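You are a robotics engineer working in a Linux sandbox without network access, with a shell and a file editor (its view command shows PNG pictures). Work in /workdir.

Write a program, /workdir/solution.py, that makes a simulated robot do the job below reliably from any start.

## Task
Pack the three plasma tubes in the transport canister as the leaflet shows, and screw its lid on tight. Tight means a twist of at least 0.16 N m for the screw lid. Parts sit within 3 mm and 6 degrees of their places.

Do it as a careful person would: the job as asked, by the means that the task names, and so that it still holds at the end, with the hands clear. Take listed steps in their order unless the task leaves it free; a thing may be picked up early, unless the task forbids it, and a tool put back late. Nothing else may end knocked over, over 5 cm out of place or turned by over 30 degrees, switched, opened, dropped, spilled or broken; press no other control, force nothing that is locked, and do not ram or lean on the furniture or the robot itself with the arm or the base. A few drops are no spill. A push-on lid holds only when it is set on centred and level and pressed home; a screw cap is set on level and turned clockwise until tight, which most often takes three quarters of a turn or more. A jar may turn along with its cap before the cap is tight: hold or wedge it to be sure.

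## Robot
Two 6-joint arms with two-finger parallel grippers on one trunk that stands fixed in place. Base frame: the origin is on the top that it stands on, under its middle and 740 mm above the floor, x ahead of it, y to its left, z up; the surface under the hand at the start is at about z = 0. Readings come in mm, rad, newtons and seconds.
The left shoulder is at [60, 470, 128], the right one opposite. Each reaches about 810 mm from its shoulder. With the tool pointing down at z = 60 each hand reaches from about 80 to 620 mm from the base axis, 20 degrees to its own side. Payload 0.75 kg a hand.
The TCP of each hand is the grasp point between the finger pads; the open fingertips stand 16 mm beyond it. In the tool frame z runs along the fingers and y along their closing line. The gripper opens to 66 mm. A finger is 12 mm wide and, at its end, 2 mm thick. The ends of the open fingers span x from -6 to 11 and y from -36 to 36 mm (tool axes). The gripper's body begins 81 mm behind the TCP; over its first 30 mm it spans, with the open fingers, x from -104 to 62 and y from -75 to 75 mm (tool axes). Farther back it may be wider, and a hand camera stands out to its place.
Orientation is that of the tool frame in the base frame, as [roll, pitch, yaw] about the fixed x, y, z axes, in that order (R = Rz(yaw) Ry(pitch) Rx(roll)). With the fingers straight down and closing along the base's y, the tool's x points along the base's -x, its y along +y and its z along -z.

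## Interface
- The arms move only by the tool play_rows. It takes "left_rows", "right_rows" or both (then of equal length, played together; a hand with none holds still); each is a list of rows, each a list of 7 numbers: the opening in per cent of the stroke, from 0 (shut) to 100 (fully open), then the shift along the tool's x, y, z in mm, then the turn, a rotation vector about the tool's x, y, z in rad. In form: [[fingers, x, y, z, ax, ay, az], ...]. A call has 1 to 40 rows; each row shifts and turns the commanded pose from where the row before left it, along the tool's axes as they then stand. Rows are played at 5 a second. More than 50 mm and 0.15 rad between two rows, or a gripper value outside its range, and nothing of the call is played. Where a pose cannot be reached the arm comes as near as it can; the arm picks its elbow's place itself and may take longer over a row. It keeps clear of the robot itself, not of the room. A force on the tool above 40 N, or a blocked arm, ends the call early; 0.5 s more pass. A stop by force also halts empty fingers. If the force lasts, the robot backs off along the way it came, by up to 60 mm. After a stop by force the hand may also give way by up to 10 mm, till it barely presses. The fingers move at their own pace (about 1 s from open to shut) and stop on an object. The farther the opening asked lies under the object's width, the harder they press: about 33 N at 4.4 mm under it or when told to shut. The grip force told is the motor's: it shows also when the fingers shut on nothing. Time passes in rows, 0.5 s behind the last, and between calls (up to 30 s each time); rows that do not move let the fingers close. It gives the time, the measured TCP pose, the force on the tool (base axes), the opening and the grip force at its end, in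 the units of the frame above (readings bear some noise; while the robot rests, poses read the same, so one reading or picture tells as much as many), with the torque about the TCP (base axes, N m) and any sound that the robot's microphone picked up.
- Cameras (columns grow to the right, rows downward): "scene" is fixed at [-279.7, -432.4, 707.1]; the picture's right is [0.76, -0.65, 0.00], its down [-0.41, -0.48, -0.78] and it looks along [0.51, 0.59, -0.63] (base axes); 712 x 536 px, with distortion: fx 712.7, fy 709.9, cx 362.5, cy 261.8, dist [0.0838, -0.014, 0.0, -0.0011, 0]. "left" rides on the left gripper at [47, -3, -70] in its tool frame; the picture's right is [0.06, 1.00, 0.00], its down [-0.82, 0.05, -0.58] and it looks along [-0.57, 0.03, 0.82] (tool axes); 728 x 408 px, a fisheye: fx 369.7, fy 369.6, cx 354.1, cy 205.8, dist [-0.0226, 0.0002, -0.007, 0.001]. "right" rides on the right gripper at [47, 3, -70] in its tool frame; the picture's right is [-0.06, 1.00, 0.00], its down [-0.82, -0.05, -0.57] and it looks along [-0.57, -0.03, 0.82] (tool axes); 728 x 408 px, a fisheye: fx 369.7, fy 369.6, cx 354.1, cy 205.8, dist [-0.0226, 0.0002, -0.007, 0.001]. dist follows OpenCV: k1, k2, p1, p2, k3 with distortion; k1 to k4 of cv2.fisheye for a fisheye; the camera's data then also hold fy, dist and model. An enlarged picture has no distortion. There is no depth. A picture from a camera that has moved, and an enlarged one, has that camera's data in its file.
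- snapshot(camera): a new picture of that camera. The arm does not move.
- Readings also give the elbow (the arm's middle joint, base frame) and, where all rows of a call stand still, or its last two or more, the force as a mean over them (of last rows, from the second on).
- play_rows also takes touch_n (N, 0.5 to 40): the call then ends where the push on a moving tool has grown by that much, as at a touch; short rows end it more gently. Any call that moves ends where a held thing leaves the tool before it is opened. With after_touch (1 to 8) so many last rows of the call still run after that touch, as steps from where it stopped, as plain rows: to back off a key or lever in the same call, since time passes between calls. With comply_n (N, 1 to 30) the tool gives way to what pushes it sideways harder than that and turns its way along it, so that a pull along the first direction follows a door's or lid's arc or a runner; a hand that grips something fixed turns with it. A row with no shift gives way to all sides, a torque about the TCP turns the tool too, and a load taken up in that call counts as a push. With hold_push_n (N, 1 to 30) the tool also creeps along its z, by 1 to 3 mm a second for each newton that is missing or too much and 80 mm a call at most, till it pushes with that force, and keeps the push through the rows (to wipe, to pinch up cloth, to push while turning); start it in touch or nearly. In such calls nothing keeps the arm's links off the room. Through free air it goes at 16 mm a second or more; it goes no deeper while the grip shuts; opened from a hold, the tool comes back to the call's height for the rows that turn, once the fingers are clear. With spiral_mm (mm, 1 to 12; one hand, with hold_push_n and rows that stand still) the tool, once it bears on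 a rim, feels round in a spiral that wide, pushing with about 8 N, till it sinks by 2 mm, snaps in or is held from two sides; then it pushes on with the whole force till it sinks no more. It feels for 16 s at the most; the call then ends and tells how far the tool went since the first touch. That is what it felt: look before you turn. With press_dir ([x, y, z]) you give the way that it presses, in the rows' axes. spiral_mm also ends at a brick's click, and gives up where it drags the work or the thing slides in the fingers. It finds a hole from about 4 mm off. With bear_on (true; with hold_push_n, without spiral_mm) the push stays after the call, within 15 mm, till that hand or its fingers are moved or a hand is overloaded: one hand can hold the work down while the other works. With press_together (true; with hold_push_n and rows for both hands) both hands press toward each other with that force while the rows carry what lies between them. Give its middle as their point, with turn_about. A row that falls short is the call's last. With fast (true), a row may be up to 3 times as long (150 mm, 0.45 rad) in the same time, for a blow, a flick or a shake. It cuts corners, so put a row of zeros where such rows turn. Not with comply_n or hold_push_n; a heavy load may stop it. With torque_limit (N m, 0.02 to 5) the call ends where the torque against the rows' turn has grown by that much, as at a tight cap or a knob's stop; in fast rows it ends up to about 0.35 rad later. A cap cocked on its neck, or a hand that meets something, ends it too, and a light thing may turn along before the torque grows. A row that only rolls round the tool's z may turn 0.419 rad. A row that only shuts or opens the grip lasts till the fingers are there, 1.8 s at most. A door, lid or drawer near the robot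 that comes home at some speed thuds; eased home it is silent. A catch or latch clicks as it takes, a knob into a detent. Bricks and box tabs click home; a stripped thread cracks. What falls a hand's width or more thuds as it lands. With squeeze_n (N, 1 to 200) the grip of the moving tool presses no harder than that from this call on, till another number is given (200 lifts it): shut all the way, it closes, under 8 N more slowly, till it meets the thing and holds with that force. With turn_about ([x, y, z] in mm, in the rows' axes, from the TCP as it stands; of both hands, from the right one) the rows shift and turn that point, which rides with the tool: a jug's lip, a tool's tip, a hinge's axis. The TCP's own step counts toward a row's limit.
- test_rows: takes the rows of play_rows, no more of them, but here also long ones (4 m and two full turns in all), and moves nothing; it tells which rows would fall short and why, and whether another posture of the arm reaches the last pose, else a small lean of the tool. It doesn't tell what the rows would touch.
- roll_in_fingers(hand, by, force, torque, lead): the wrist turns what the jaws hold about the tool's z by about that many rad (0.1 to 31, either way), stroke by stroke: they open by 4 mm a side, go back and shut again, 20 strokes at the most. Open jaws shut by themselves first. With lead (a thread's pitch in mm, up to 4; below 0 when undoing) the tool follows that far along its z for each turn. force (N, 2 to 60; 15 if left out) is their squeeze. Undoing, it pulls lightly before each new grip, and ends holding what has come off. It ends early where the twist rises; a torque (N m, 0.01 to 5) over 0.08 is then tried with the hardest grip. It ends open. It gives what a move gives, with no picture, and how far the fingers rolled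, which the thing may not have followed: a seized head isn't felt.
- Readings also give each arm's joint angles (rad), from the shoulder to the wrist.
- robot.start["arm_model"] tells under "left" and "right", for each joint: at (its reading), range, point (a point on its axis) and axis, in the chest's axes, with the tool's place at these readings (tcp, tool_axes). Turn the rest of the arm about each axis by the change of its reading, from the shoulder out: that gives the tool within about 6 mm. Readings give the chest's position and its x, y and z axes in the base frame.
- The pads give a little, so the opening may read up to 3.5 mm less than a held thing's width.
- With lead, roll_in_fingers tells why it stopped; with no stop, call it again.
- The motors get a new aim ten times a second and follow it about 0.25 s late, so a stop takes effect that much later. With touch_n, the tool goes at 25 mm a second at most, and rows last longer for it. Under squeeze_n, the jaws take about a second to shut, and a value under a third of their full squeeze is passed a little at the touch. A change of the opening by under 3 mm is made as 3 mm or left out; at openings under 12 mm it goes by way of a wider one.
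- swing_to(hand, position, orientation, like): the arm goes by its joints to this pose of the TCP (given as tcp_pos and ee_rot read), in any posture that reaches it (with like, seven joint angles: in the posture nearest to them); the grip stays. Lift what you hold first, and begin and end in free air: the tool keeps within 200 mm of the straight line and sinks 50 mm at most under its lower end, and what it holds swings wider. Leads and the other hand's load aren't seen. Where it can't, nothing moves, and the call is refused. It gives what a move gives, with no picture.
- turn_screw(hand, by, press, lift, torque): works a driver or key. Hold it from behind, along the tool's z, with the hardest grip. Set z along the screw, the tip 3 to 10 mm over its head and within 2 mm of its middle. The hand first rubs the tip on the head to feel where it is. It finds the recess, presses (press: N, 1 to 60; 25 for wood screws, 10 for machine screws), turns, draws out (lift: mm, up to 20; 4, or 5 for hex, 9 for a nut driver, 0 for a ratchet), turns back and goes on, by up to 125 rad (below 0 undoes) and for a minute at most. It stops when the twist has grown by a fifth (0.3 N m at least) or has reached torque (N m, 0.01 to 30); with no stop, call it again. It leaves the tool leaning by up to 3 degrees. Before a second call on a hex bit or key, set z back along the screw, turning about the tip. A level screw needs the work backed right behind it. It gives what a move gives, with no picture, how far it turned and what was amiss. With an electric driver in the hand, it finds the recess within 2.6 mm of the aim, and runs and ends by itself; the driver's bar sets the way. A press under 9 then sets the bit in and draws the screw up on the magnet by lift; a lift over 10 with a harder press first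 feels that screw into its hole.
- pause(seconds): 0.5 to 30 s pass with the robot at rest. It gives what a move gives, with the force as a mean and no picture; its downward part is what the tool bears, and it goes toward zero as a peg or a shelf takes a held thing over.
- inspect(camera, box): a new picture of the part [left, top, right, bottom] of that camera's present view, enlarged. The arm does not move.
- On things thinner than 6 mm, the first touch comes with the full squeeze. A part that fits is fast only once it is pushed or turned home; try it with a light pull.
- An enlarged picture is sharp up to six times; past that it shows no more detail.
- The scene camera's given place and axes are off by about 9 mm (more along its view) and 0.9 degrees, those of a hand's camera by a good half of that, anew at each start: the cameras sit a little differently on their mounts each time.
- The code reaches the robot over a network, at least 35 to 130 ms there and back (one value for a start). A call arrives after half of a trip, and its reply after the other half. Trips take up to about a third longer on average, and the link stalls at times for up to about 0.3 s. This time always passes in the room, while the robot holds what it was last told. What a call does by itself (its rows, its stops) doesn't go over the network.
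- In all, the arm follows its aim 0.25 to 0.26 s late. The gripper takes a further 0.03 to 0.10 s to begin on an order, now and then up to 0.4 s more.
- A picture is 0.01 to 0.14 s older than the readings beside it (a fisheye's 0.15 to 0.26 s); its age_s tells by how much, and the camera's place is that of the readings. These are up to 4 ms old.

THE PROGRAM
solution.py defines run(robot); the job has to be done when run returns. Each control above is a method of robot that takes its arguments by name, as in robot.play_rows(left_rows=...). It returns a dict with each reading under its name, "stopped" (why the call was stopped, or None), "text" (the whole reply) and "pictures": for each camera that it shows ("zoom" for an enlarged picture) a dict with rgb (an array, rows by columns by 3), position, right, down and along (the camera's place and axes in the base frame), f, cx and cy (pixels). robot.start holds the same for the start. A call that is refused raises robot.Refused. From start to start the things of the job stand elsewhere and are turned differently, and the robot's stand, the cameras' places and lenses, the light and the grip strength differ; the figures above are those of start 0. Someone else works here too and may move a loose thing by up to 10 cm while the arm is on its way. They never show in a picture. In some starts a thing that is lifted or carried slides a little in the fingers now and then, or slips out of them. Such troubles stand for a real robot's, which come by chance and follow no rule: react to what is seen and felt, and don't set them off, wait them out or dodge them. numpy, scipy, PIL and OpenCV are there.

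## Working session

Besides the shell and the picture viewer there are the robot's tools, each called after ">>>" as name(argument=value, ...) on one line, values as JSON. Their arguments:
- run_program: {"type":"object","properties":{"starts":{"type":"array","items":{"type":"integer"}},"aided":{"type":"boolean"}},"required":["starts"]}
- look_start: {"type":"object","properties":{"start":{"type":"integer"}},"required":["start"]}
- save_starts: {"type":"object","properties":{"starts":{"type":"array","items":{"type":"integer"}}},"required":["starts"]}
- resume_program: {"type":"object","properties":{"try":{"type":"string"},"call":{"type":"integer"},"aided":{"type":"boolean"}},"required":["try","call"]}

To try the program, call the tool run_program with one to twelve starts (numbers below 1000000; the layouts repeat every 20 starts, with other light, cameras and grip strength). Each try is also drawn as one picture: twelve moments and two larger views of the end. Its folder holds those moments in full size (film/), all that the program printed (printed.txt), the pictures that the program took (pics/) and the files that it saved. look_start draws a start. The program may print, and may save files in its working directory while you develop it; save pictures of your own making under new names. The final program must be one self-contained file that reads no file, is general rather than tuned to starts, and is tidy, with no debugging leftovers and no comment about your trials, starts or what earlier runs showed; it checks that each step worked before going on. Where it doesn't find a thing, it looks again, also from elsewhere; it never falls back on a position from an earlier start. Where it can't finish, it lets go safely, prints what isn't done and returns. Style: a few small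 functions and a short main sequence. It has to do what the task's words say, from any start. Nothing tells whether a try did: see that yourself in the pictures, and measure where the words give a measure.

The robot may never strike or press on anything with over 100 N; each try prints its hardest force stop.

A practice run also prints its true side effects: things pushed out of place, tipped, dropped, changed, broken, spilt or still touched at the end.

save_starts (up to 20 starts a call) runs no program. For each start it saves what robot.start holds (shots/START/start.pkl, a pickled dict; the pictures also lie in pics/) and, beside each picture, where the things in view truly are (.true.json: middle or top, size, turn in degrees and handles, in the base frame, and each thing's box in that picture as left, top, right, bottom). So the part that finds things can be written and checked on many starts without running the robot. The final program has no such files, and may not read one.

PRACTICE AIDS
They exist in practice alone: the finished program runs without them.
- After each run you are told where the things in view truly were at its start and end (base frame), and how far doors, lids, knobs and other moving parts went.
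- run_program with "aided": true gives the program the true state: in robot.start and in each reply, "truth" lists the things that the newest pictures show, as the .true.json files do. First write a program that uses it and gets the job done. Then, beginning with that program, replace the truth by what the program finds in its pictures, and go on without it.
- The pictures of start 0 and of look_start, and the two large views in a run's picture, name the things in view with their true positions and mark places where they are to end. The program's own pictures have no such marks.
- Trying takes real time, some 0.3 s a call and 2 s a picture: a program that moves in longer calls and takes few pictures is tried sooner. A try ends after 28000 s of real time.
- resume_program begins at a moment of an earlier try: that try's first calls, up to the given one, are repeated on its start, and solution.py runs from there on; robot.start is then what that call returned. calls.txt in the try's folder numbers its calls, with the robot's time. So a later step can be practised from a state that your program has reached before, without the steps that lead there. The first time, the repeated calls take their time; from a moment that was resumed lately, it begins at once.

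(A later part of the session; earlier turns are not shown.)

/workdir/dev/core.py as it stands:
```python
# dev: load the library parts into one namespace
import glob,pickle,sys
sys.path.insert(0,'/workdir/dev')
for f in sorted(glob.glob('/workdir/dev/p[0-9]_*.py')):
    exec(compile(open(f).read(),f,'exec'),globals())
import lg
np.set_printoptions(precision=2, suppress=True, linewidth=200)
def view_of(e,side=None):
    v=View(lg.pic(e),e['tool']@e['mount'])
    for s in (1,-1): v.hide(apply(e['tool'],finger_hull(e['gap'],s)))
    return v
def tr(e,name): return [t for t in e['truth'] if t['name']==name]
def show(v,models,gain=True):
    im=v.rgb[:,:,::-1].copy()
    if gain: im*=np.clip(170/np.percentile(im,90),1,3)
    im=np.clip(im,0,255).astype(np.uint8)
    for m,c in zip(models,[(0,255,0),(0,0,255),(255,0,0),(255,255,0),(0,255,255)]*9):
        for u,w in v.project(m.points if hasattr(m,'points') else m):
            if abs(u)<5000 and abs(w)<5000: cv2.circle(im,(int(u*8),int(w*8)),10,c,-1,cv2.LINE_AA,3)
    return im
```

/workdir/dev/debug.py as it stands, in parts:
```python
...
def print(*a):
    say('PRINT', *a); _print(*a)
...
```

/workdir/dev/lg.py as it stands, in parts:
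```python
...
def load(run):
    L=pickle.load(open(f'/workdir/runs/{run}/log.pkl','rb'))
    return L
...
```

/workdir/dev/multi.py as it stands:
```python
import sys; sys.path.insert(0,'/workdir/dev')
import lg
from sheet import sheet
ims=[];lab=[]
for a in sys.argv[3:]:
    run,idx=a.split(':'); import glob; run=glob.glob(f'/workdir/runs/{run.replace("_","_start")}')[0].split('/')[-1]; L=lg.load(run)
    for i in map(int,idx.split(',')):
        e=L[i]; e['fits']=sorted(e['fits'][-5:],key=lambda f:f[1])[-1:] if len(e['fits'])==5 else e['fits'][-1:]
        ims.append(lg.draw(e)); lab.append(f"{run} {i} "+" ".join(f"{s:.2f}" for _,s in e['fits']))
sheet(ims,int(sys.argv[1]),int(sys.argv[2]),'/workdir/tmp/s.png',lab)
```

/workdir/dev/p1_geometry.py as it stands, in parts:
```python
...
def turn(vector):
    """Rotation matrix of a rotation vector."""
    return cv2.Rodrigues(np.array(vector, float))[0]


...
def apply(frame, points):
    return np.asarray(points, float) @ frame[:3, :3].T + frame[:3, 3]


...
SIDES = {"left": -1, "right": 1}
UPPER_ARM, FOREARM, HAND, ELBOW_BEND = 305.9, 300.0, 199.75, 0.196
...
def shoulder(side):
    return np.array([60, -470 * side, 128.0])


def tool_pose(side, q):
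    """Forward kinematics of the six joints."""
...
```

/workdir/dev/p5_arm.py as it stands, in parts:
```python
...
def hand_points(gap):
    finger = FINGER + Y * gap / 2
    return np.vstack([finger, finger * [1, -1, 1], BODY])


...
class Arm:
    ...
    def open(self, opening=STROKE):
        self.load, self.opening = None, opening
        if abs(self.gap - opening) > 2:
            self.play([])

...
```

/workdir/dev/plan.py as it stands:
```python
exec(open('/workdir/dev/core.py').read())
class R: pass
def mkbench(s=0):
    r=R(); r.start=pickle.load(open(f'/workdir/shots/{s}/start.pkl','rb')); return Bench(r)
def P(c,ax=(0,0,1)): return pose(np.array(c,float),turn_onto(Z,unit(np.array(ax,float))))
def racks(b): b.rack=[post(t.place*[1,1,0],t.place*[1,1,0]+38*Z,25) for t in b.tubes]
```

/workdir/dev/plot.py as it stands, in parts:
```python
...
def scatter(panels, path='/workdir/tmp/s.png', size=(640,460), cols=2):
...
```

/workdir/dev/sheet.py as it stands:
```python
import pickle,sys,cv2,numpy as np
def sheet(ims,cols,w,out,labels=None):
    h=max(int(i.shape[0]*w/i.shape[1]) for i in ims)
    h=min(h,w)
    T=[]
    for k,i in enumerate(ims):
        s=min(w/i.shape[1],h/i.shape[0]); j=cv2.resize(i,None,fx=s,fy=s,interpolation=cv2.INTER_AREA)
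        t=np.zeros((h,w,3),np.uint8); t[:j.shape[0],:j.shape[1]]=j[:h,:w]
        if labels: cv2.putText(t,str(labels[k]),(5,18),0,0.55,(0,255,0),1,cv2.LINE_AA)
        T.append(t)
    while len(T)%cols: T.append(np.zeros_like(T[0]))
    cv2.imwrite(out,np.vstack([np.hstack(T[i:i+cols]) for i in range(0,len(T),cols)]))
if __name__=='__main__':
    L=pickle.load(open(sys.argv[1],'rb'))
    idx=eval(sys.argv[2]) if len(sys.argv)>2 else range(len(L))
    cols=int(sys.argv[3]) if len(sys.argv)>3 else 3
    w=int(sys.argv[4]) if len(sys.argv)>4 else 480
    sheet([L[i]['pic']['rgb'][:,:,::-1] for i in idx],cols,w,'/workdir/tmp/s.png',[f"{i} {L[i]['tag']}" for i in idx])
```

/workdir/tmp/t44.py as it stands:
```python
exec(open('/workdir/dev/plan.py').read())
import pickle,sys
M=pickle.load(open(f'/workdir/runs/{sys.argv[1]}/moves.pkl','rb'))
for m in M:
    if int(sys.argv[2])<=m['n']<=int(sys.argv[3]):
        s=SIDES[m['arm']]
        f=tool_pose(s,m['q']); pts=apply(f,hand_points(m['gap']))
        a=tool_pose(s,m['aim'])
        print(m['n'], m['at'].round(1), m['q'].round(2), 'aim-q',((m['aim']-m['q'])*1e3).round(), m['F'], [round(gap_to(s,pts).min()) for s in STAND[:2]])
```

```bash
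cd /workdir; awk '/STEP set_lid_on/{f=1} f' runs/032_start64/say.txt | cut -c1-200 | head -30; python3 tmp/t44.py 032_start64 225 262
```

```text
[244 p63 t475] STEP set_lid_on
[248 p64 t488]   see lid [  60.2 -233.8   38.3] ax[ 0.09 -0.1   0.99] 0.94 1.00  T[57.0, -234.0, 41.0] t8 y-101.0
[252 p64 t496]   gripped right lid gap 59.00 cost 1.19 bend 1 off [ 1.7  -0.45  1.01] q [ 1.45 -0.28  2.47  0.13  0.89  0.59]
[258 p64 t508]   pried
[263 p65 t521]   load [ 5.4 -0.2 26.9] ax[ 0.01  0.   -1.  ] 0.81 0.82 gap 59.00
[264 p66 t521]   see canister [141.4   2.4  28.9] ax[ 0. -0.  1.] 0.91 0.65  T[140.0, 0.0, 31.0] t0 y-79.0
[266 p67 t525]   see canister [140.6   1.8  30. ] ax[-0.01  0.01  1.  ] 0.95 0.48  T[140.0, 0.0, 31.0] t0 y-79.0
[272 p67 t535]   hover [-0.36  0.04 10.94]
[274 p67 t539] PRINT the lid caught on the way in; trying again
[278 p68 t545]   load [ 5.2  0.7 31.6] ax[ 0.02 -0.03 -1.  ] 0.64 0.84 gap 59.10
[279 p69 t545]   see canister [157.1 -18.4  29.3] ax[-0.01 -0.    1.  ] 0.92 0.59  T[156.0, -21.0, 31.0] t0 y-61.0
[281 p70 t549]   see canister [174.9 -38.   32.9] ax[0.02 0.01 1.  ] 0.08 0.61  T[32.0, 71.0, 31.0] t0 y-29.0
[281 p70 t549] PRINT the canister is not where it was; trying again
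[283 p70 t559] TEXT ['heard: thud']
[288 p72 t573]   see canister [336.8 233.3  21.8] ax[ 0.02 -0.01  1.  ] 0.36 0.63  T[32.0, 71.0, 31.0] t0 y-29.0
[290 p73 t576]   see canister [169.5 -88.   31.2] ax[-0.17 -0.13  0.98] 0.19 0.57  T[32.0, 71.0, 31.0] t0 y-29.0
[295 p75 t586]   see canister [32.1 71.5 28.8] ax[ 0.   -0.01  1.  ] 0.88 0.57  T[32.0, 71.0, 31.0] t0 y-29.0
[295 p75 t586] PRINT the right hand has no room to bring the lid in; trying again
[295 p75 t586] PRINT the right hand has no room to bring the lid in; trying again
[295 p75 t586] PRINT the right hand has no room to bring the lid in; trying again
[295 p75 t586] PRINT the right hand has no room to bring the lid in; trying again
[295 p75 t586] PRINT the right hand has no room to bring the lid in; trying again
[295 p75 t586] PRINT Stopped: the right hand has no room to bring the lid in. Not done: set the lid on; screw the lid further; screw the lid down; tighten the lid; check the lid.
[295 p75 t586] STEP clear_hands
[299 p76 t596]   load [ 5.2  0.6 31.7] ax[ 0.02 -0.04 -1.  ] 0.87 0.83 gap 59.10
[302 p76 t603]   stood
[304 p76 t608] END real 598.52
225 [ 79.3 146.2 211.4] [ 1.52 -0.11  1.74 -0.    1.49  0.46] aim-q [-11. -22. -12.  17.   7. -15.] [0.4, -1.8, -5.6] [119, 108]
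226 [187.5  32.  210.2] [1.3  0.34 1.15 0.   1.63 0.5 ] aim-q [-5. -1. -1.  5.  1.  2.] [-3.5, 12.7, -6.2] [125, 160]
227 [186.8  31.5 200.3] [ 1.3   0.34  1.18 -0.    1.6   0.5 ] aim-q [ -2. -33.  15.   7. -10.   2.] [4.2, -13.2, 4.5] [121, 155]
231 [146.4 -12.9 193.9] [ 1.41  0.49  0.97 -0.01  1.67  0.61] aim-q [ -3.   5. -13.   8.   9.  -2.] [-2.8, 17.4, -6.2] [102, 122]
232 [146.6 -13.8 158.2] [ 1.41  0.49  1.08 -0.01  1.56  0.6 ] aim-q [ -9. -35.   3.  10.  -0. -10.] [2.6, -19.4, 3.7] [79, 112]
233 [146.3 -12.9 149.7] [ 1.41  0.49  1.11 -0.    1.53  0.61] aim-q [ -7. -36.   1.  12.  -1.   4.] [3.0, -13.5, 0.7] [77, 110]
234 [148.7 -14.2 151. ] [ 1.41  0.49  1.11 -0.02  1.52  0.61] aim-q [ -8. -37. -11.  12.   4.  -1.] [1.3, -7.8, -2.0] [78, 112]
235 [147.5 -13.1 153.1] [ 1.41  0.49  1.11 -0.01  1.53  0.61] aim-q [ -7. -36.  -7.  17.   3. -10.] [0.4, -1.7, -6.4] [79, 111]
236 [146.3 -13.5 151.3] [ 1.41  0.49  1.11 -0.    1.53  0.61] aim-q [ -2. -36.   1.  12.  -1.   4.] [2.1, -11.5, -0.5] [78, 110]
237 [146.8 -14.5 139.6] [ 1.41  0.49  1.15 -0.01  1.48  0.62] aim-q [-2.  4.  2.  8.  3. -4.] [0.1, -0.5, 3.6] [74, 108]
238 [147.1 -14.4 116.6] [ 1.41  0.51  1.2  -0.01  1.42  0.61] aim-q [-2. -1.  9. 11. -4. -7.] [0.7, -1.2, 3.5] [68, 101]
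239 [147.2 -14.6 116.4] [ 1.41  0.51  1.2  -0.01  1.42  0.61] aim-q [-3. -1.  7. 12. -2. -7.] [-0.4, 3.5, -0.9] [64, 101]
240 [147.1 -15.4 148.4] [ 1.41  0.5   1.11 -0.01  1.52  0.6 ] aim-q [ -2. -34.  -6.   9.   2.  -2.] [0.8, -1.1, -6.3] [75, 110]
241 [147.1 -15.3 149.1] [ 1.41  0.49  1.11 -0.01  1.52  0.6 ] aim-q [ -3. -32.  -7.  10.   2.  -2.] [0.5, -2.1, -4.2] [69, 110]
242 [195.  -31.7 150.9] [ 1.23  0.83  0.54  0.24  1.94 -2.25] aim-q [-5. -3.  4.  9. -1. -5.] [-7.7, 21.1, -5.9] [131, 164]
245 [186.8 380.8 241.8] [ 0.61 -0.7   2.11  0.01  1.68  0.6 ] aim-q [ 1. -4. -5. -4.  8.  8.] [3.9, -4.2, 2.7] [297, 363]
246 [  63.1 -249.3  141.2] [ 1.48 -0.49  2.34  0.08  1.22  0.67] aim-q [ 0. 15. 19. 10. -8. -4.] [2.3, -1.1, 5.6] [150, 187]
247 [  61.1 -250.   115.9] [ 1.48 -0.47  2.41  0.09  1.12  0.67] aim-q [ -3.  19.  13.  13.  -2. -11.] [0.9, 0.4, 6.0] [146, 184]
249 [  66.  -237.    91.4] [ 1.45 -0.36  2.42  0.12  1.03  0.61] aim-q [ -5.  15.  17.  11.  -8. -13.] [-0.8, -0.5, 5.8] [133, 170]
250 [  66.5 -237.    91.4] [ 1.45 -0.36  2.42  0.12  1.03  0.6 ] aim-q [ -3. -13.  17.   7.  -9.  -9.] [-0.1, 7.4, -2.8] [133, 170]
251 [  66.5 -233.9   60.7] [ 1.45 -0.28  2.47  0.13  0.89  0.59] aim-q [  4.  20.  17.  10. -12.  -3.] [0.7, 0.5, 6.3] [131, 164]
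252 [  66.2 -234.    60.5] [ 1.45 -0.28  2.47  0.13  0.89  0.59] aim-q [  3.  20.  16.  10. -11.  -4.] [-0.3, -0.4, 12.0] [131, 164]
253 [  65.6 -235.9   68.9] [ 1.45 -0.31  2.47  0.12  0.93  0.59] aim-q [ 2. -4.  1. 10. -3. -2.] [-0.2, 1.5, -9.4] [133, 166]
254 [  74.7 -239.6   67.4] [ 1.22 -0.37  2.57  0.45  0.85  0.14] aim-q [-2. -9. 19.  3. -3. -6.] [3.4, 10.1, -0.8] [158, 195]
255 [  59.4 -227.2   68.3] [ 1.63 -0.18  2.34 -0.09  1.08  0.9 ] aim-q [ 2. 17.  5. 12. -3. -8.] [1.7, -9.4, -1.8] [105, 137]
256 [  73.3 -225.2   67. ] [ 1.33 -0.13  2.32  0.25  1.12  0.4 ] aim-q [ -7.  17.   9.  11.  -2. -13.] [-4.0, -9.1, -2.2] [115, 152]
257 [  59.9 -241.5   67.9] [ 1.65 -0.44  2.59 -0.15  0.76  0.98] aim-q [  2. -15.  18.  15.  -5.  -8.] [-0.7, 9.9, -2.7] [148, 179]
258 [  66.2 -234.8   68. ] [ 1.46 -0.3   2.46  0.12  0.93  0.6 ] aim-q [ -7.  16.   6.  15.  -2. -14.] [-2.1, -8.5, -1.8] [131, 165]
259 [  66.2 -235.8   85.4] [ 1.45 -0.35  2.43  0.12  1.    0.61] aim-q [ -3. -10.   3.   5.   0.  -7.] [-0.7, 1.1, -8.9] [132, 168]
260 [  65.  -235.8  178.9] [ 1.46 -0.46  2.19  0.1   1.36  0.66] aim-q [ -9. -14.   5.  12.   1. -13.] [1.0, 1.7, -6.7] [149, 182]
261 [225.2 -72.8 179.2] [ 1.16  0.26  1.39  0.02  1.53 -2.82] aim-q [  1.   4.  20.  -4. -15.  -2.] [-6.2, -12.8, -6.4] [139, 198]
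262 [227.2 -73.4 168.6] [ 1.16  0.26  1.43  0.01  1.49 -2.82] aim-q [  2. -21.  30.  -4. -19.   2.] [4.9, 10.3, 3.5] [138, 196]
```

View /workdir/runs/032_start64/film.png

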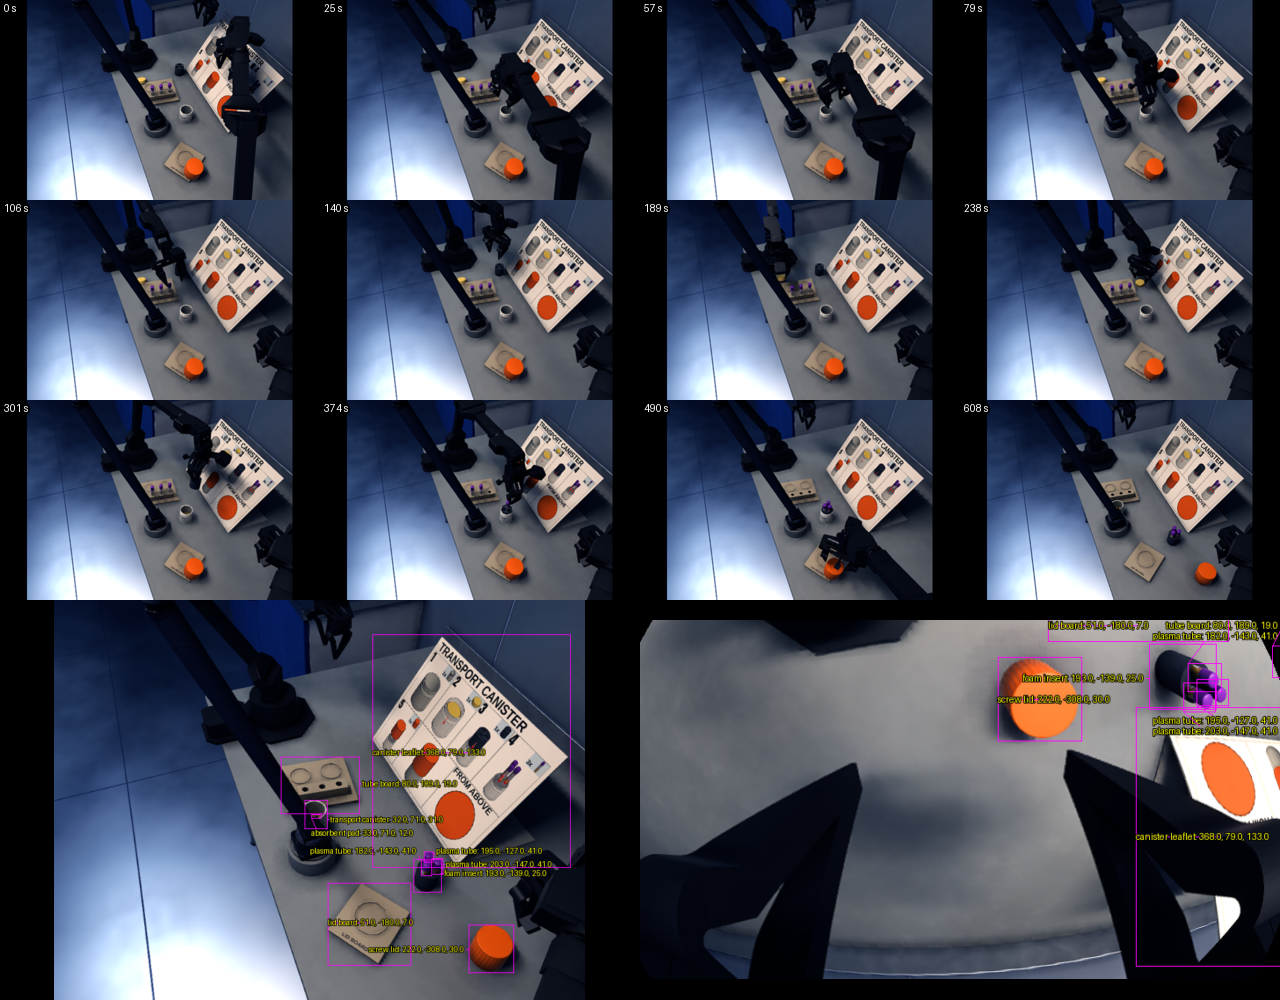

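```bash
cd /workdir; python3 tmp/t44.py 032_start64 262 284; python3 dev/multi.py 3 520 032_64:65,66,67,68,69,70
```

```text
262 [227.2 -73.4 168.6] [ 1.16  0.26  1.43  0.01  1.49 -2.82] aim-q [  2. -21.  30.  -4. -19.   2.] [4.9, 10.3, 3.5] [138, 196]
265 [ 56.3  76.7 166.9] [ 1.57  0.8   0.53 -0.    1.85 -2.41] aim-q [  3. -12.  50.   7. -26.   9.] [0.2, -25.4, -9.2] [69, 26]
267 [135.6  -1.4 163.9] [ 1.4   0.42  1.2  -0.01  1.56 -2.57] aim-q [ -2. -34.  30.   4. -15.   2.] [3.4, 20.1, 4.5] [69, 103]
268 [136.7  -2.8 130.6] [ 1.4   0.42  1.31 -0.01  1.44 -2.57] aim-q [ -2.  -4.  32.   4. -20.   5.] [2.0, 7.5, 6.6] [59, 94]
269 [136.6  -3.1 123.6] [ 1.4   0.42  1.34 -0.    1.4  -2.57] aim-q [ -2.   4.  28.   2. -19.   4.] [1.5, 7.2, 7.1] [56, 91]
270 [136.7  -3.  123.3] [ 1.4   0.42  1.34 -0.    1.4  -2.57] aim-q [ -2.   8.  29.   1. -18.  -0.] [-1.1, 2.1, 6.6] [57, 91]
271 [136.8  -2.5 123.2] [ 1.4   0.42  1.34 -0.01  1.4  -2.57] aim-q [ -2.  13.  27.   1. -15.  -2.] [-0.9, -1.2, 7.5] [57, 91]
272 [137.   -2.2 123.2] [ 1.4   0.42  1.34 -0.01  1.4  -2.57] aim-q [ -2.  16.  26.   1. -17.  -3.] [-2.7, -11.2, 4.5] [57, 92]
273 [138.2   1.2 121.9] [ 1.4   0.42  1.34 -0.01  1.38 -2.57] aim-q [ -1.  27.  37.   3. -14.  -3.] [0.2, 9.9, 21.4] [57, 92]
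274 [137.9  -2.8 129.4] [ 1.4   0.42  1.32 -0.01  1.43 -2.57] aim-q [ -1. -32.  20.   6. -12.   1.] [-0.5, 0.5, -7.0] [58, 94]
275 [137.5  -4.  173.3] [ 1.4   0.4   1.19 -0.01  1.57 -2.58] aim-q [ -1. -30.   9.   6.  -6.  -2.] [-0.4, 0.4, -6.8] [76, 107]
276 [225.5 -71.9 181.5] [ 1.17  0.24  1.41 -0.    1.51 -2.81] aim-q [ -3. -30.  28.   2. -17.  -1.] [6.4, 15.3, 3.4] [139, 196]
277 [226.1 -72.9 176.2] [ 1.17  0.24  1.42 -0.    1.49 -2.8 ] aim-q [ -2. -30.  30.  -1. -20.   3.] [5.9, 14.1, 2.5] [139, 195]
280 [ 56.8  79.2 168. ] [ 1.57  0.83  0.48 -0.01  1.87 -2.4 ] aim-q [  4. -33.  88.   4. -45.   1.] [-0.9, -25.3, -8.7] [70, 25]
282 [ 55.6  71.7 189.1] [ 1.57  0.79  0.48 -0.02  1.9  -2.4 ] aim-q [ -0. -22.  34.  10. -24.   0.] [0.3, -13.9, -8.2] [91, 29]
284 [ 190.2 -380.   237.1] [ 0.56 -0.67  2.12  0.03  1.72  0.59] aim-q [ 28. -15.  21. -19.  -7.  31.] [5.8, 4.4, 5.4] [302, 368]
```

View /workdir/tmp/s.png

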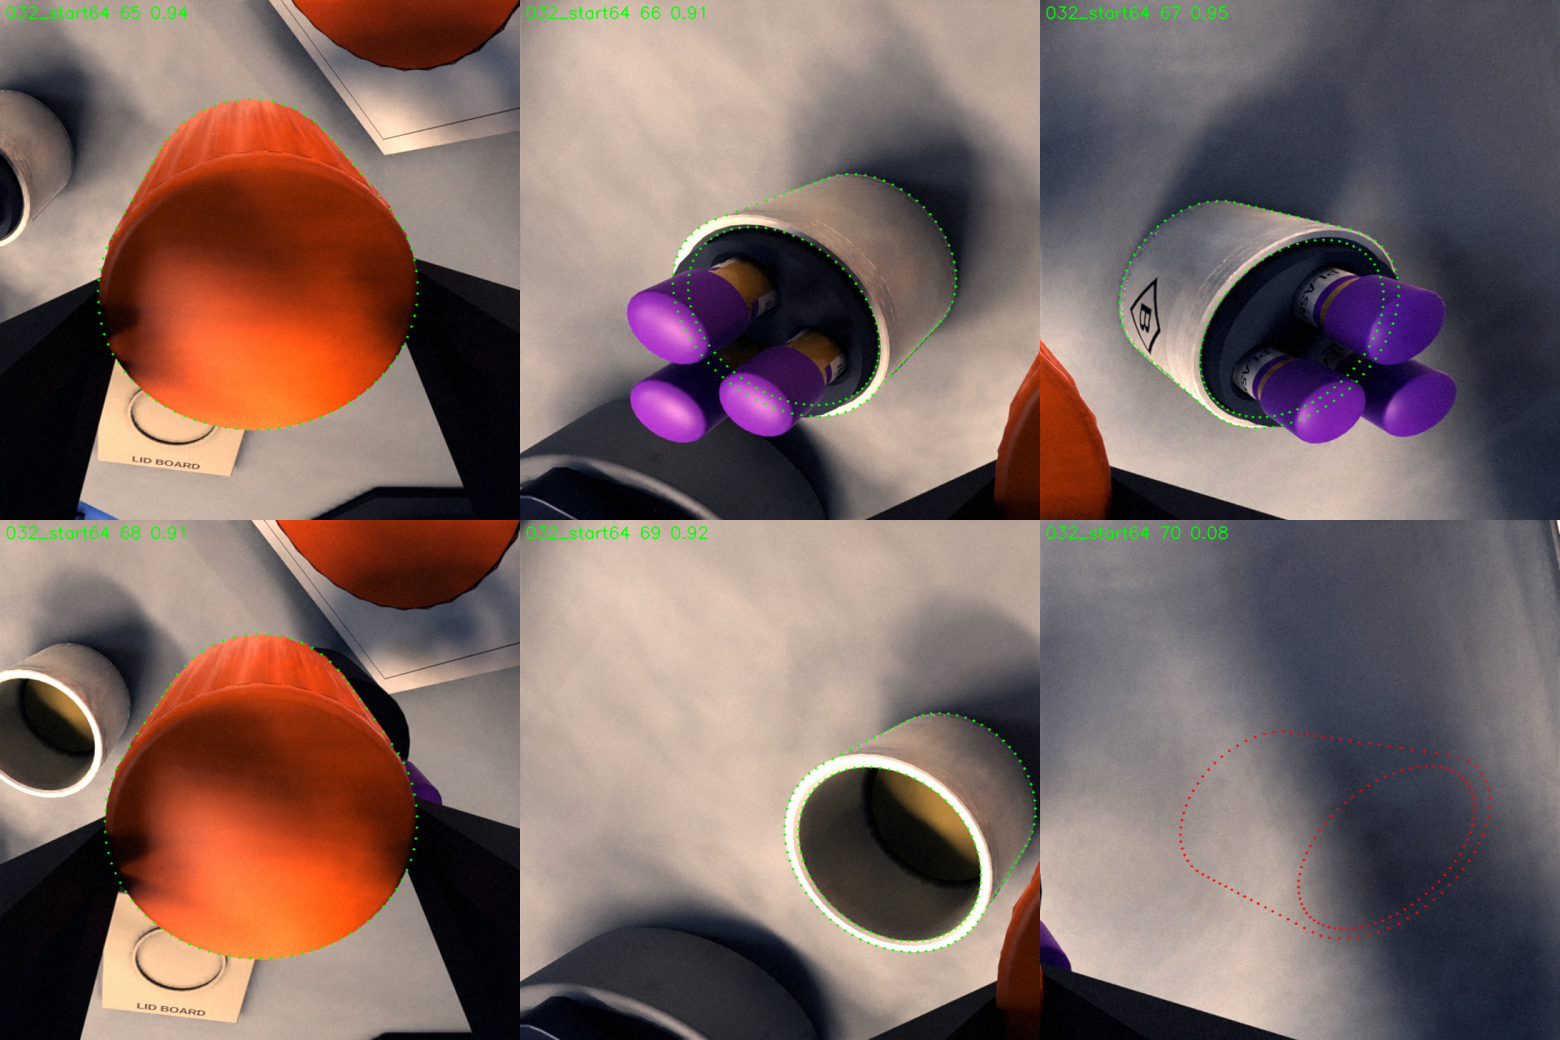

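```bash
cd /workdir; cat > tmp/sag.py <<'E'
exec(open('/workdir/dev/plan.py').read())
import pickle,glob; from plot import scatter
rows=[]
for k,f in enumerate(sorted(glob.glob('/workdir/runs/032_start*/moves.pkl'))):
    M=pickle.load(open(f,'rb')); last={}
    for m in M:
        p=last.get(m['arm']); last[m['arm']]=m
        if p is None or norm(m['F'])>30: continue
        rows.append((k,SIDES[m['arm']],m['q'],m['q']-p['q'],m['aim']-m['q'],m['aim']-p['aim'],m['at']))
pickle.dump(rows,open('/workdir/tmp/sag.pkl','wb'))
A=[[] for _ in range(6)]
for k,s,q,dq,e,da,at in rows:
    if k not in (8,9) or at[2]<60: continue
    f=tool_pose(s,q); w=f[:3,3]-HAND*f[:3,2]-shoulder(s); r=np.hypot(*w[:2])
    for i,j in enumerate((1,2,4)):
        if abs(dq[j])>0.02 and abs(e[j])<0.1: A[2*i+(k==9)].append((r+(s>0)*0,e[j]*1e3,('g' if dq[j]>0 else 'r') if s<0 else 'b'))
scatter(list(zip(['j1','j1','j2','j2','j4','j4'],A)),size=(640,330))
E
python3 tmp/sag.py
```

```text
(no output)
```

View /workdir/tmp/s.png

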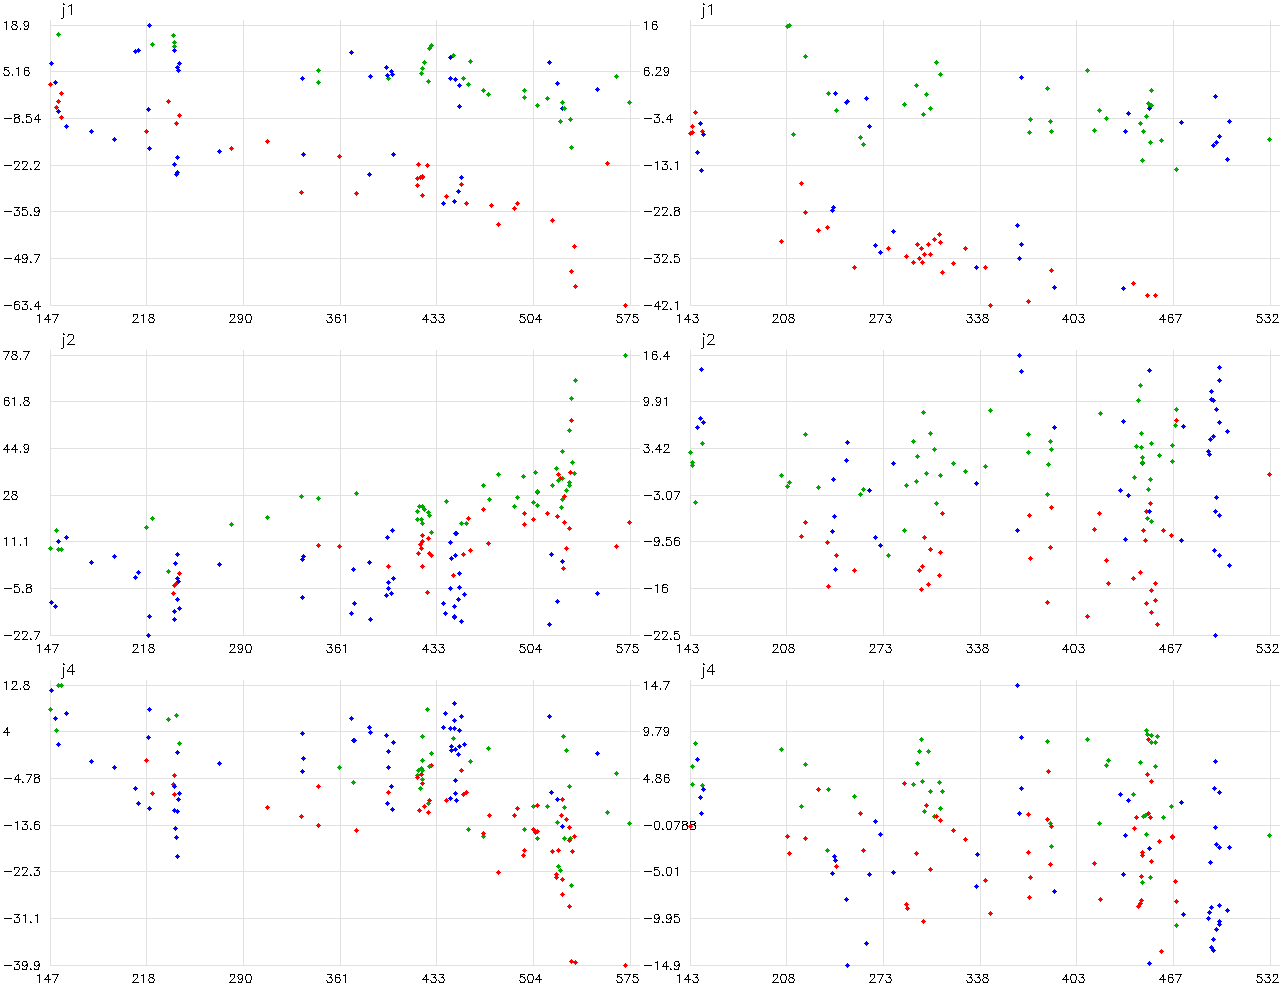

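```bash
cd /workdir; cat > tmp/sag2.py <<'E'
exec(open('/workdir/dev/plan.py').read())
import pickle,glob,re
for k,f in enumerate(sorted(glob.glob('/workdir/runs/032_start*/moves.pkl'))):
    M=pickle.load(open(f,'rb'))
    calls=open(f.replace('moves.pkl','calls.txt')).read().split('\n')
    sw=[int(l.split()[0]) for l in calls if 'swing' in l]
    for arm in 'left','right':
        s=SIDES[arm]; out=[]
        ms=[m for m in M if m['arm']==arm and m['at'][2]>100]
        for part in np.array_split(np.arange(len(ms)),5):
            d=np.array([(tool_pose(s,ms[i]['aim'])-tool_pose(s,ms[i]['q']))[:3,3] for i in part])
            out.append(f"{ms[part[0]]['n']}:{np.median(d,0).round().astype(int)}")
        print(f[-21:-10],arm[0],*out,sw)
E
python3 tmp/sag2.py
```

```text
032_start46 l 1:[0 0 0] 105:[-1  0  7] 168:[-1  0  8] 208:[-1  0  0] 310:[-2  1 -2] []
032_start46 r 3:[ 0  1 -1] 26:[ 0  0 -1] 249:[ 0 -1 -3] 266:[0 0 6] 281:[ 1 -1  6] []
032_start49 l 1:[0 0 1] 106:[0 0 9] 168:[0 0 8] 210:[ 0  0 11] 313:[1 0 0] []
032_start49 r 4:[0 0 4] 26:[-1  0  0] 244:[-1  0 -3] 266:[-1  0 -3] 288:[-1  0  2] []
032_start50 l 1:[-1  1  2] 90:[ 0 -1  3] 166:[1 0 8] 209:[ 0 -1  3] 312:[-1 -1  2] []
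032_start50 r 3:[0 1 2] 24:[ 0  0 -2] 249:[-1 -1 -3] 264:[-2  1  3] 278:[-1  1  3] []
032_start51 l 1:[-1 -1  4] 104:[-2 -1  7] 154:[-1  0  3] 196:[-2  0  4] 231:[-1 -1  3] []
032_start51 r 3:[0 1 6] 74:[-1  1  6] 297:[-2  2  5] 331:[-2  2  5] 353:[-2  2  6] []
032_start52 l 1:[ 0 -1  0] 118:[-1 -1 10] 169:[ 0 -1  9] 212:[0 0 6] 324:[-2  0 -4] []
032_start52 r 3:[0 2 1] 25:[ 0  1 -1] 263:[-2  0  2] 279:[-1  1 13] 297:[-1  0  2] []
032_start53 l 1:[-1 -1  7] 114:[-1 -1  4] 214:[0 0 7] 272:[1 1 6] 314:[0 1 8] []
032_start53 r 3:[-1  0  6] 66:[-1  0  7] 360:[-3  1 13] 393:[-2  0  8] 429:[-2 -1  9] []
032_start54 l 1:[-1 -1  3] 119:[ 0 -2  4] 187:[ 0 -1  3] 226:[-1 -2  8] 333:[-2 -2  0] []
032_start54 r 3:[-1  1  8] 26:[0 1 4] 273:[0 2 4] 292:[-1  1 13] 307:[0 0 9] []
032_start55 l 1:[0 0 1] 67:[0 0 1] 129:[0 1 8] 161:[-1  1  7] 193:[0 0 5] []
032_start55 r 3:[1 1 0] 74:[ 1 -1  2] 264:[ 1 -1  3] 302:[ 3 -2  1] 320:[ 3 -2  2] []
032_start57 l 1:[-2  2 -2] 115:[-2  3  4] 173:[-2  2  8] 213:[-2  3  7] 252:[-2  3 -4] []
032_start57 r 4:[0 0 3] 29:[0 2 1] 102:[-2  0 -2] 276:[-1  0 12] 296:[0 1 3] []
032_start59 l 1:[-1  0  5] 98:[-1 -1  6] 164:[-1 -1  8] 205:[-1  0  5] 310:[-3  0  3] []
032_start59 r 3:[0 1 6] 25:[-1  0  4] 112:[-1  0  2] 258:[-1  0  9] 275:[-1  0 13] []
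032_start64 l 1:[-1  0  3] 70:[0 0 2] 149:[0 0 7] 187:[-1  0  9] 224:[ 0  1 10] []
032_start64 r 3:[-1 -2 -7] 19:[-1 -4 -4] 73:[-2 -4 -4] 267:[  0  -4 -10] 276:[-1 -2  2] []
032_start78 l 1:[ 0 -2  2] 41:[ 0 -1  4] 51:[0 0 5] 61:[-1 -3  3] 71:[-1 -1  1] []
032_start78 r 3:[1 0 4] 11:[-2  1 13] 20:[-1 -1 13] 28:[-1 -1  1] 74:[-1 -2  6] []
```

```bash
cd /workdir; cat > tmp/reach6.py <<'E'
exec(open('/workdir/dev/plan.py').read())
import pickle; from plot import scatter
from scipy.optimize import minimize
S=pickle.load(open('/workdir/tmp/S.pkl','rb'))
H=hand_points(66)[::2]
P=[];B=[]
for q,b,w in S:
    f=tool_pose(-1,q); pts=apply(f,H)-shoulder(-1)*[1,1,0]
    if np.hypot(pts[:,0],pts[:,1]).min()<150: P.append(pts); B.append(b)
P=np.array(P);B=np.array(B)>0; print(P.shape,B.sum())
r=np.hypot(P[...,0],P[...,1]); z=P[...,2]
def loss(g):
    best=min((np.logaddexp(0,np.where(B,1,-1)*(g-t)/3).sum(),t) for t in np.arange(-20,140,1.0)); return best
def cyl(R,Hh): return np.hypot(np.maximum(r-R,0),np.maximum(z-Hh,0)).min(1)+np.minimum(np.maximum(r-R,z-Hh),0).min(1)
def box(x0,x1,y,Hh,yaw=0):
    Q=P@turn(Z*yaw); d=np.stack([np.maximum(x0-Q[...,0],Q[...,0]-x1),np.abs(Q[...,1])-y,Q[...,2]-Hh],-1)
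    return (norm(np.maximum(d,0),axis=-1)+np.minimum(d.max(-1),0)).min(1)
print('sphere',loss(norm(P-30*Z,axis=-1).min(1)))
res=[(loss(np.minimum(cyl(R1,H1),cyl(R2,H2))),R1,H1,R2,H2) for R1 in (80,95,110) for H1 in (10,25,40) for R2 in (50,65,80,95) for H2 in (70,85,100,115,130)]
for x in sorted(res)[:4]: print(x)
f=lambda x: loss(np.minimum(cyl(x[0],x[1]),box(x[2],x[3],x[4],x[5])))[0]
o=minimize(f,[95,20,-60,60,60,90],method='Nelder-Mead',options=dict(maxfev=150,initial_simplex=np.array([95,20,-60,60,60,90])+np.vstack([np.zeros(6),20*np.eye(6)]))); print(o.x,o.fun,loss(np.minimum(cyl(*o.x[:2]),box(*o.x[2:]))))
g=norm(P-30*Z,axis=-1).min(1)
for t in range(85,140,5): m=(g>=t)&(g<t+5); print(t,m.sum(),B[m].sum())
E
python3 tmp/reach6.py; grep "pad" runs/029_start58/say.txt | head -12 | cut -c1-200; grep "pad" runs/032_start78/say.txt | head -3 | cut -c1-200
```

```text
(1327, 769, 3) 125
sphere (np.float64(248.92806583012305), np.float64(115.0))
((np.float64(231.92979597881978), np.float64(30.0)), 80, 10, 80, 70)
((np.float64(231.92979597881978), np.float64(30.0)), 80, 25, 80, 70)
((np.float64(231.92979597881978), np.float64(30.0)), 80, 40, 80, 70)
((np.float64(233.89061701822823), np.float64(29.0)), 95, 10, 80, 70)
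[ 85.06  63.89 -19.74  44.06  45.31  82.47] 216.28258750356824 (np.float64(216.28258750356824), np.float64(28.0))
85 3 2
90 5 3
95 6 2
100 14 12
105 26 15
110 55 34
115 81 31
120 90 19
125 63 4
130 63 1
135 68 0
[55 p24 t121]   see pad [104.3 343.1  18.5] ax[-0.05  0.24  0.97] 0.93 1.00  T[106.0, 338.0, 17.0] t30 y-115.0
[69 p30 t156] STEP pad pack
[90 p33 t200]   see pad [104.4 341.7  17.5] ax[-0.02  0.28  0.96] 0.73 1.00  T[106.0, 338.0, 17.0] t30 y-115.0
[95 p33 t209]   gripped left pad gap 44.20 cost 6.09 bend 1 off [-0.33 -0.19  0.35] q [ 0.91 -0.25  2.63  0.29  1.05 -0.11]
[107 p35 t234]   see pad [216.5 254.    8.7] ax[0.   0.01 1.  ] 0.99 1.00  T[217.0, 248.0, 8.0] t0 y-99.0
[111 p35 t242]   gripped left pad gap 43.00 cost 3.35 bend 1 off [ 0.26 -0.23 -1.02] q [ 0.94 -0.02  2.36  0.06  0.79 -0.14]
[129 p39 t270]   excess pad -2.00 T[139.0, 28.0, 12.0] t0 y-141.0
[64 p24 t137]   see pad [104.4 342.1  18.1] ax[-0.05  0.14  0.99] 0.91 1.00  T[106.0, 338.0, 17.0] t30 y-115.0
[78 p30 t172] STEP pad pack
[91 p32 t201] PRINT no hand gets at the pad; trying again
```

```bash
cd /workdir; python3 dev/multi.py 3 520 032_78:24 029_58:24,33 029_44:24,31,32; for r in 64 49 53 54 55 59; do grep -E "see pad|pad;|gripped left pad|the pad" runs/032_start$r/say.txt | cut -c1-150; done
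```

```text
[65 p24 t134]   see pad [ 22.2 283.9  12.6] ax[0.05 0.33 0.94] 0.99 1.00  T[25.0, 285.0, 15.0] t19 y-113.0
[81 p30 t176]   see pad [ 22.4 284.8  13.2] ax[0.05 0.33 0.94] 1.00 1.00  T[25.0, 285.0, 15.0] t19 y-113.0
[87 p30 t187]   gripped left pad gap 43.10 cost 3.32 bend 1 off [-0.3   0.99 -0.63] q [ 1.8  -0.34  2.65 -0.02  0.73  0.04]
[99 p32 t214]   see pad [198.7 208.2   8.3] ax[0.63 0.15 0.77] 0.48 1.00  T[200.0, 205.0, 8.0] t0 y169.0
[99 p32 t214] PRINT the pad is not where it was; trying again
[105 p34 t228]   see pad [197.7 206.    5.8] ax[0. 0. 1.] 1.00 1.00  T[200.0, 205.0, 8.0] t0 y169.0
[109 p35 t236]   see pad [197.3 206.5   5.7] ax[0.01 0.   1.  ] 0.99 1.00  T[200.0, 205.0, 8.0] t0 y169.0
[113 p35 t244]   gripped left pad gap 43.50 cost 2.28 bend 1 off [-0.42  2.28 -1.63] q [1.08 0.06 2.25 0.01 0.81 1.58]
[69 p27 t146]   see pad [133.9 274.9  13.5] ax[0.1  0.42 0.9 ] 0.99 1.00  T[131.0, 274.0, 16.0] t25 y-120.0
[85 p33 t189]   see pad [134.5 275.6  14.4] ax[0.09 0.41 0.91] 1.00 1.00  T[131.0, 274.0, 16.0] t25 y-120.0
[89 p33 t197]   gripped left pad gap 43.20 cost 6.22 bend 1 off [0.55 0.94 0.46] q [ 1.42 -0.24  2.57 -0.28  0.82 -0.5 ]
[101 p35 t228]   see pad [213. 177.   6.] ax[ 0. -0.  1.] 1.00 1.00  T[209.0, 175.0, 8.0] t0 y-22.0
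[104 p35 t234]   gripped left pad gap 43.20 cost 2.09 bend 1 off [-1.06  0.35 -1.6 ] q [ 1.1   0.15  2.13  0.01  0.89 -2.02]
[134 p54 t283]   see pad [154.5 336.7  15.5] ax[-0.1   0.46  0.88] 0.99 1.00  T[165.0, 334.0, 17.0] t28 y12.0
[169 p63 t362]   see pad [154.2 338.4  16.2] ax[-0.11  0.47  0.88] 1.00 1.00  T[165.0, 334.0, 17.0] t28 y12.0
[173 p63 t370]   gripped left pad gap 43.20 cost 13.49 bend 1 off [-1.09  1.27 -1.12] q [ 0.82 -0.33  2.65  0.19  0.85 -0.33]
[186 p65 t404]   see pad [211.9 302.6  16.7] ax[0.01 0.   1.  ] 0.99 1.00  T[222.0, 297.0, 18.0] t0 y153.0
[192 p65 t415]   gripped left pad gap 42.80 cost 3.64 bend 1 off [ 0.62 -0.15 -0.17] q [ 0.81 -0.17  2.47  0.08  0.79 -0.17]
[66 p24 t140]   see pad [ 36.3 189.4  16. ] ax[-0.45 -0.04  0.89] 1.00 1.00  T[33.0, 186.0, 17.0] t27 y175.0
[95 p32 t210]   see pad [ 37.4 189.6  16.6] ax[-0.45 -0.05  0.89] 0.98 1.00  T[33.0, 186.0, 17.0] t27 y175.0
[101 p32 t221]   gripped left pad gap 43.00 cost 1.35 bend 1 off [ 0.27  0.76 -0.5 ] q [ 1.95  0.15  2.2  -0.41  1.11 -0.59]
[64 p24 t130]   see pad [ 61.3 142.3  13.1] ax[-0.35  0.01  0.94] 0.99 1.00  T[67.0, 139.0, 15.0] t21 y108.0
[80 p30 t168]   see pad [ 62.2 143.3  13.6] ax[-0.35  0.01  0.94] 0.99 1.00  T[67.0, 139.0, 15.0] t21 y108.0
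[83 p30 t174]   gripped left pad gap 43.20 cost 1.78 bend 1 off [ 0.45 -0.15 -1.3 ] q [ 1.8   0.18  2.12 -0.4   0.93 -0.59]
[68 p24 t143]   see pad [ 13.8 261.2  15.7] ax[-0.42  0.    0.91] 1.00 1.00  T[7.0, 259.0, 16.0] t25 y173.0
[87 p30 t191]   see pad [ 14.1 260.5  16. ] ax[-0.42  0.01  0.91] 1.00 1.00  T[7.0, 259.0, 16.0] t25 y173.0
[91 p30 t199]   gripped left pad gap 42.90 cost 1.48 bend 1 off [ 1.9  -0.12 -1.05] q [ 2.14 -0.05  2.44 -0.39  1.07 -0.96]
```

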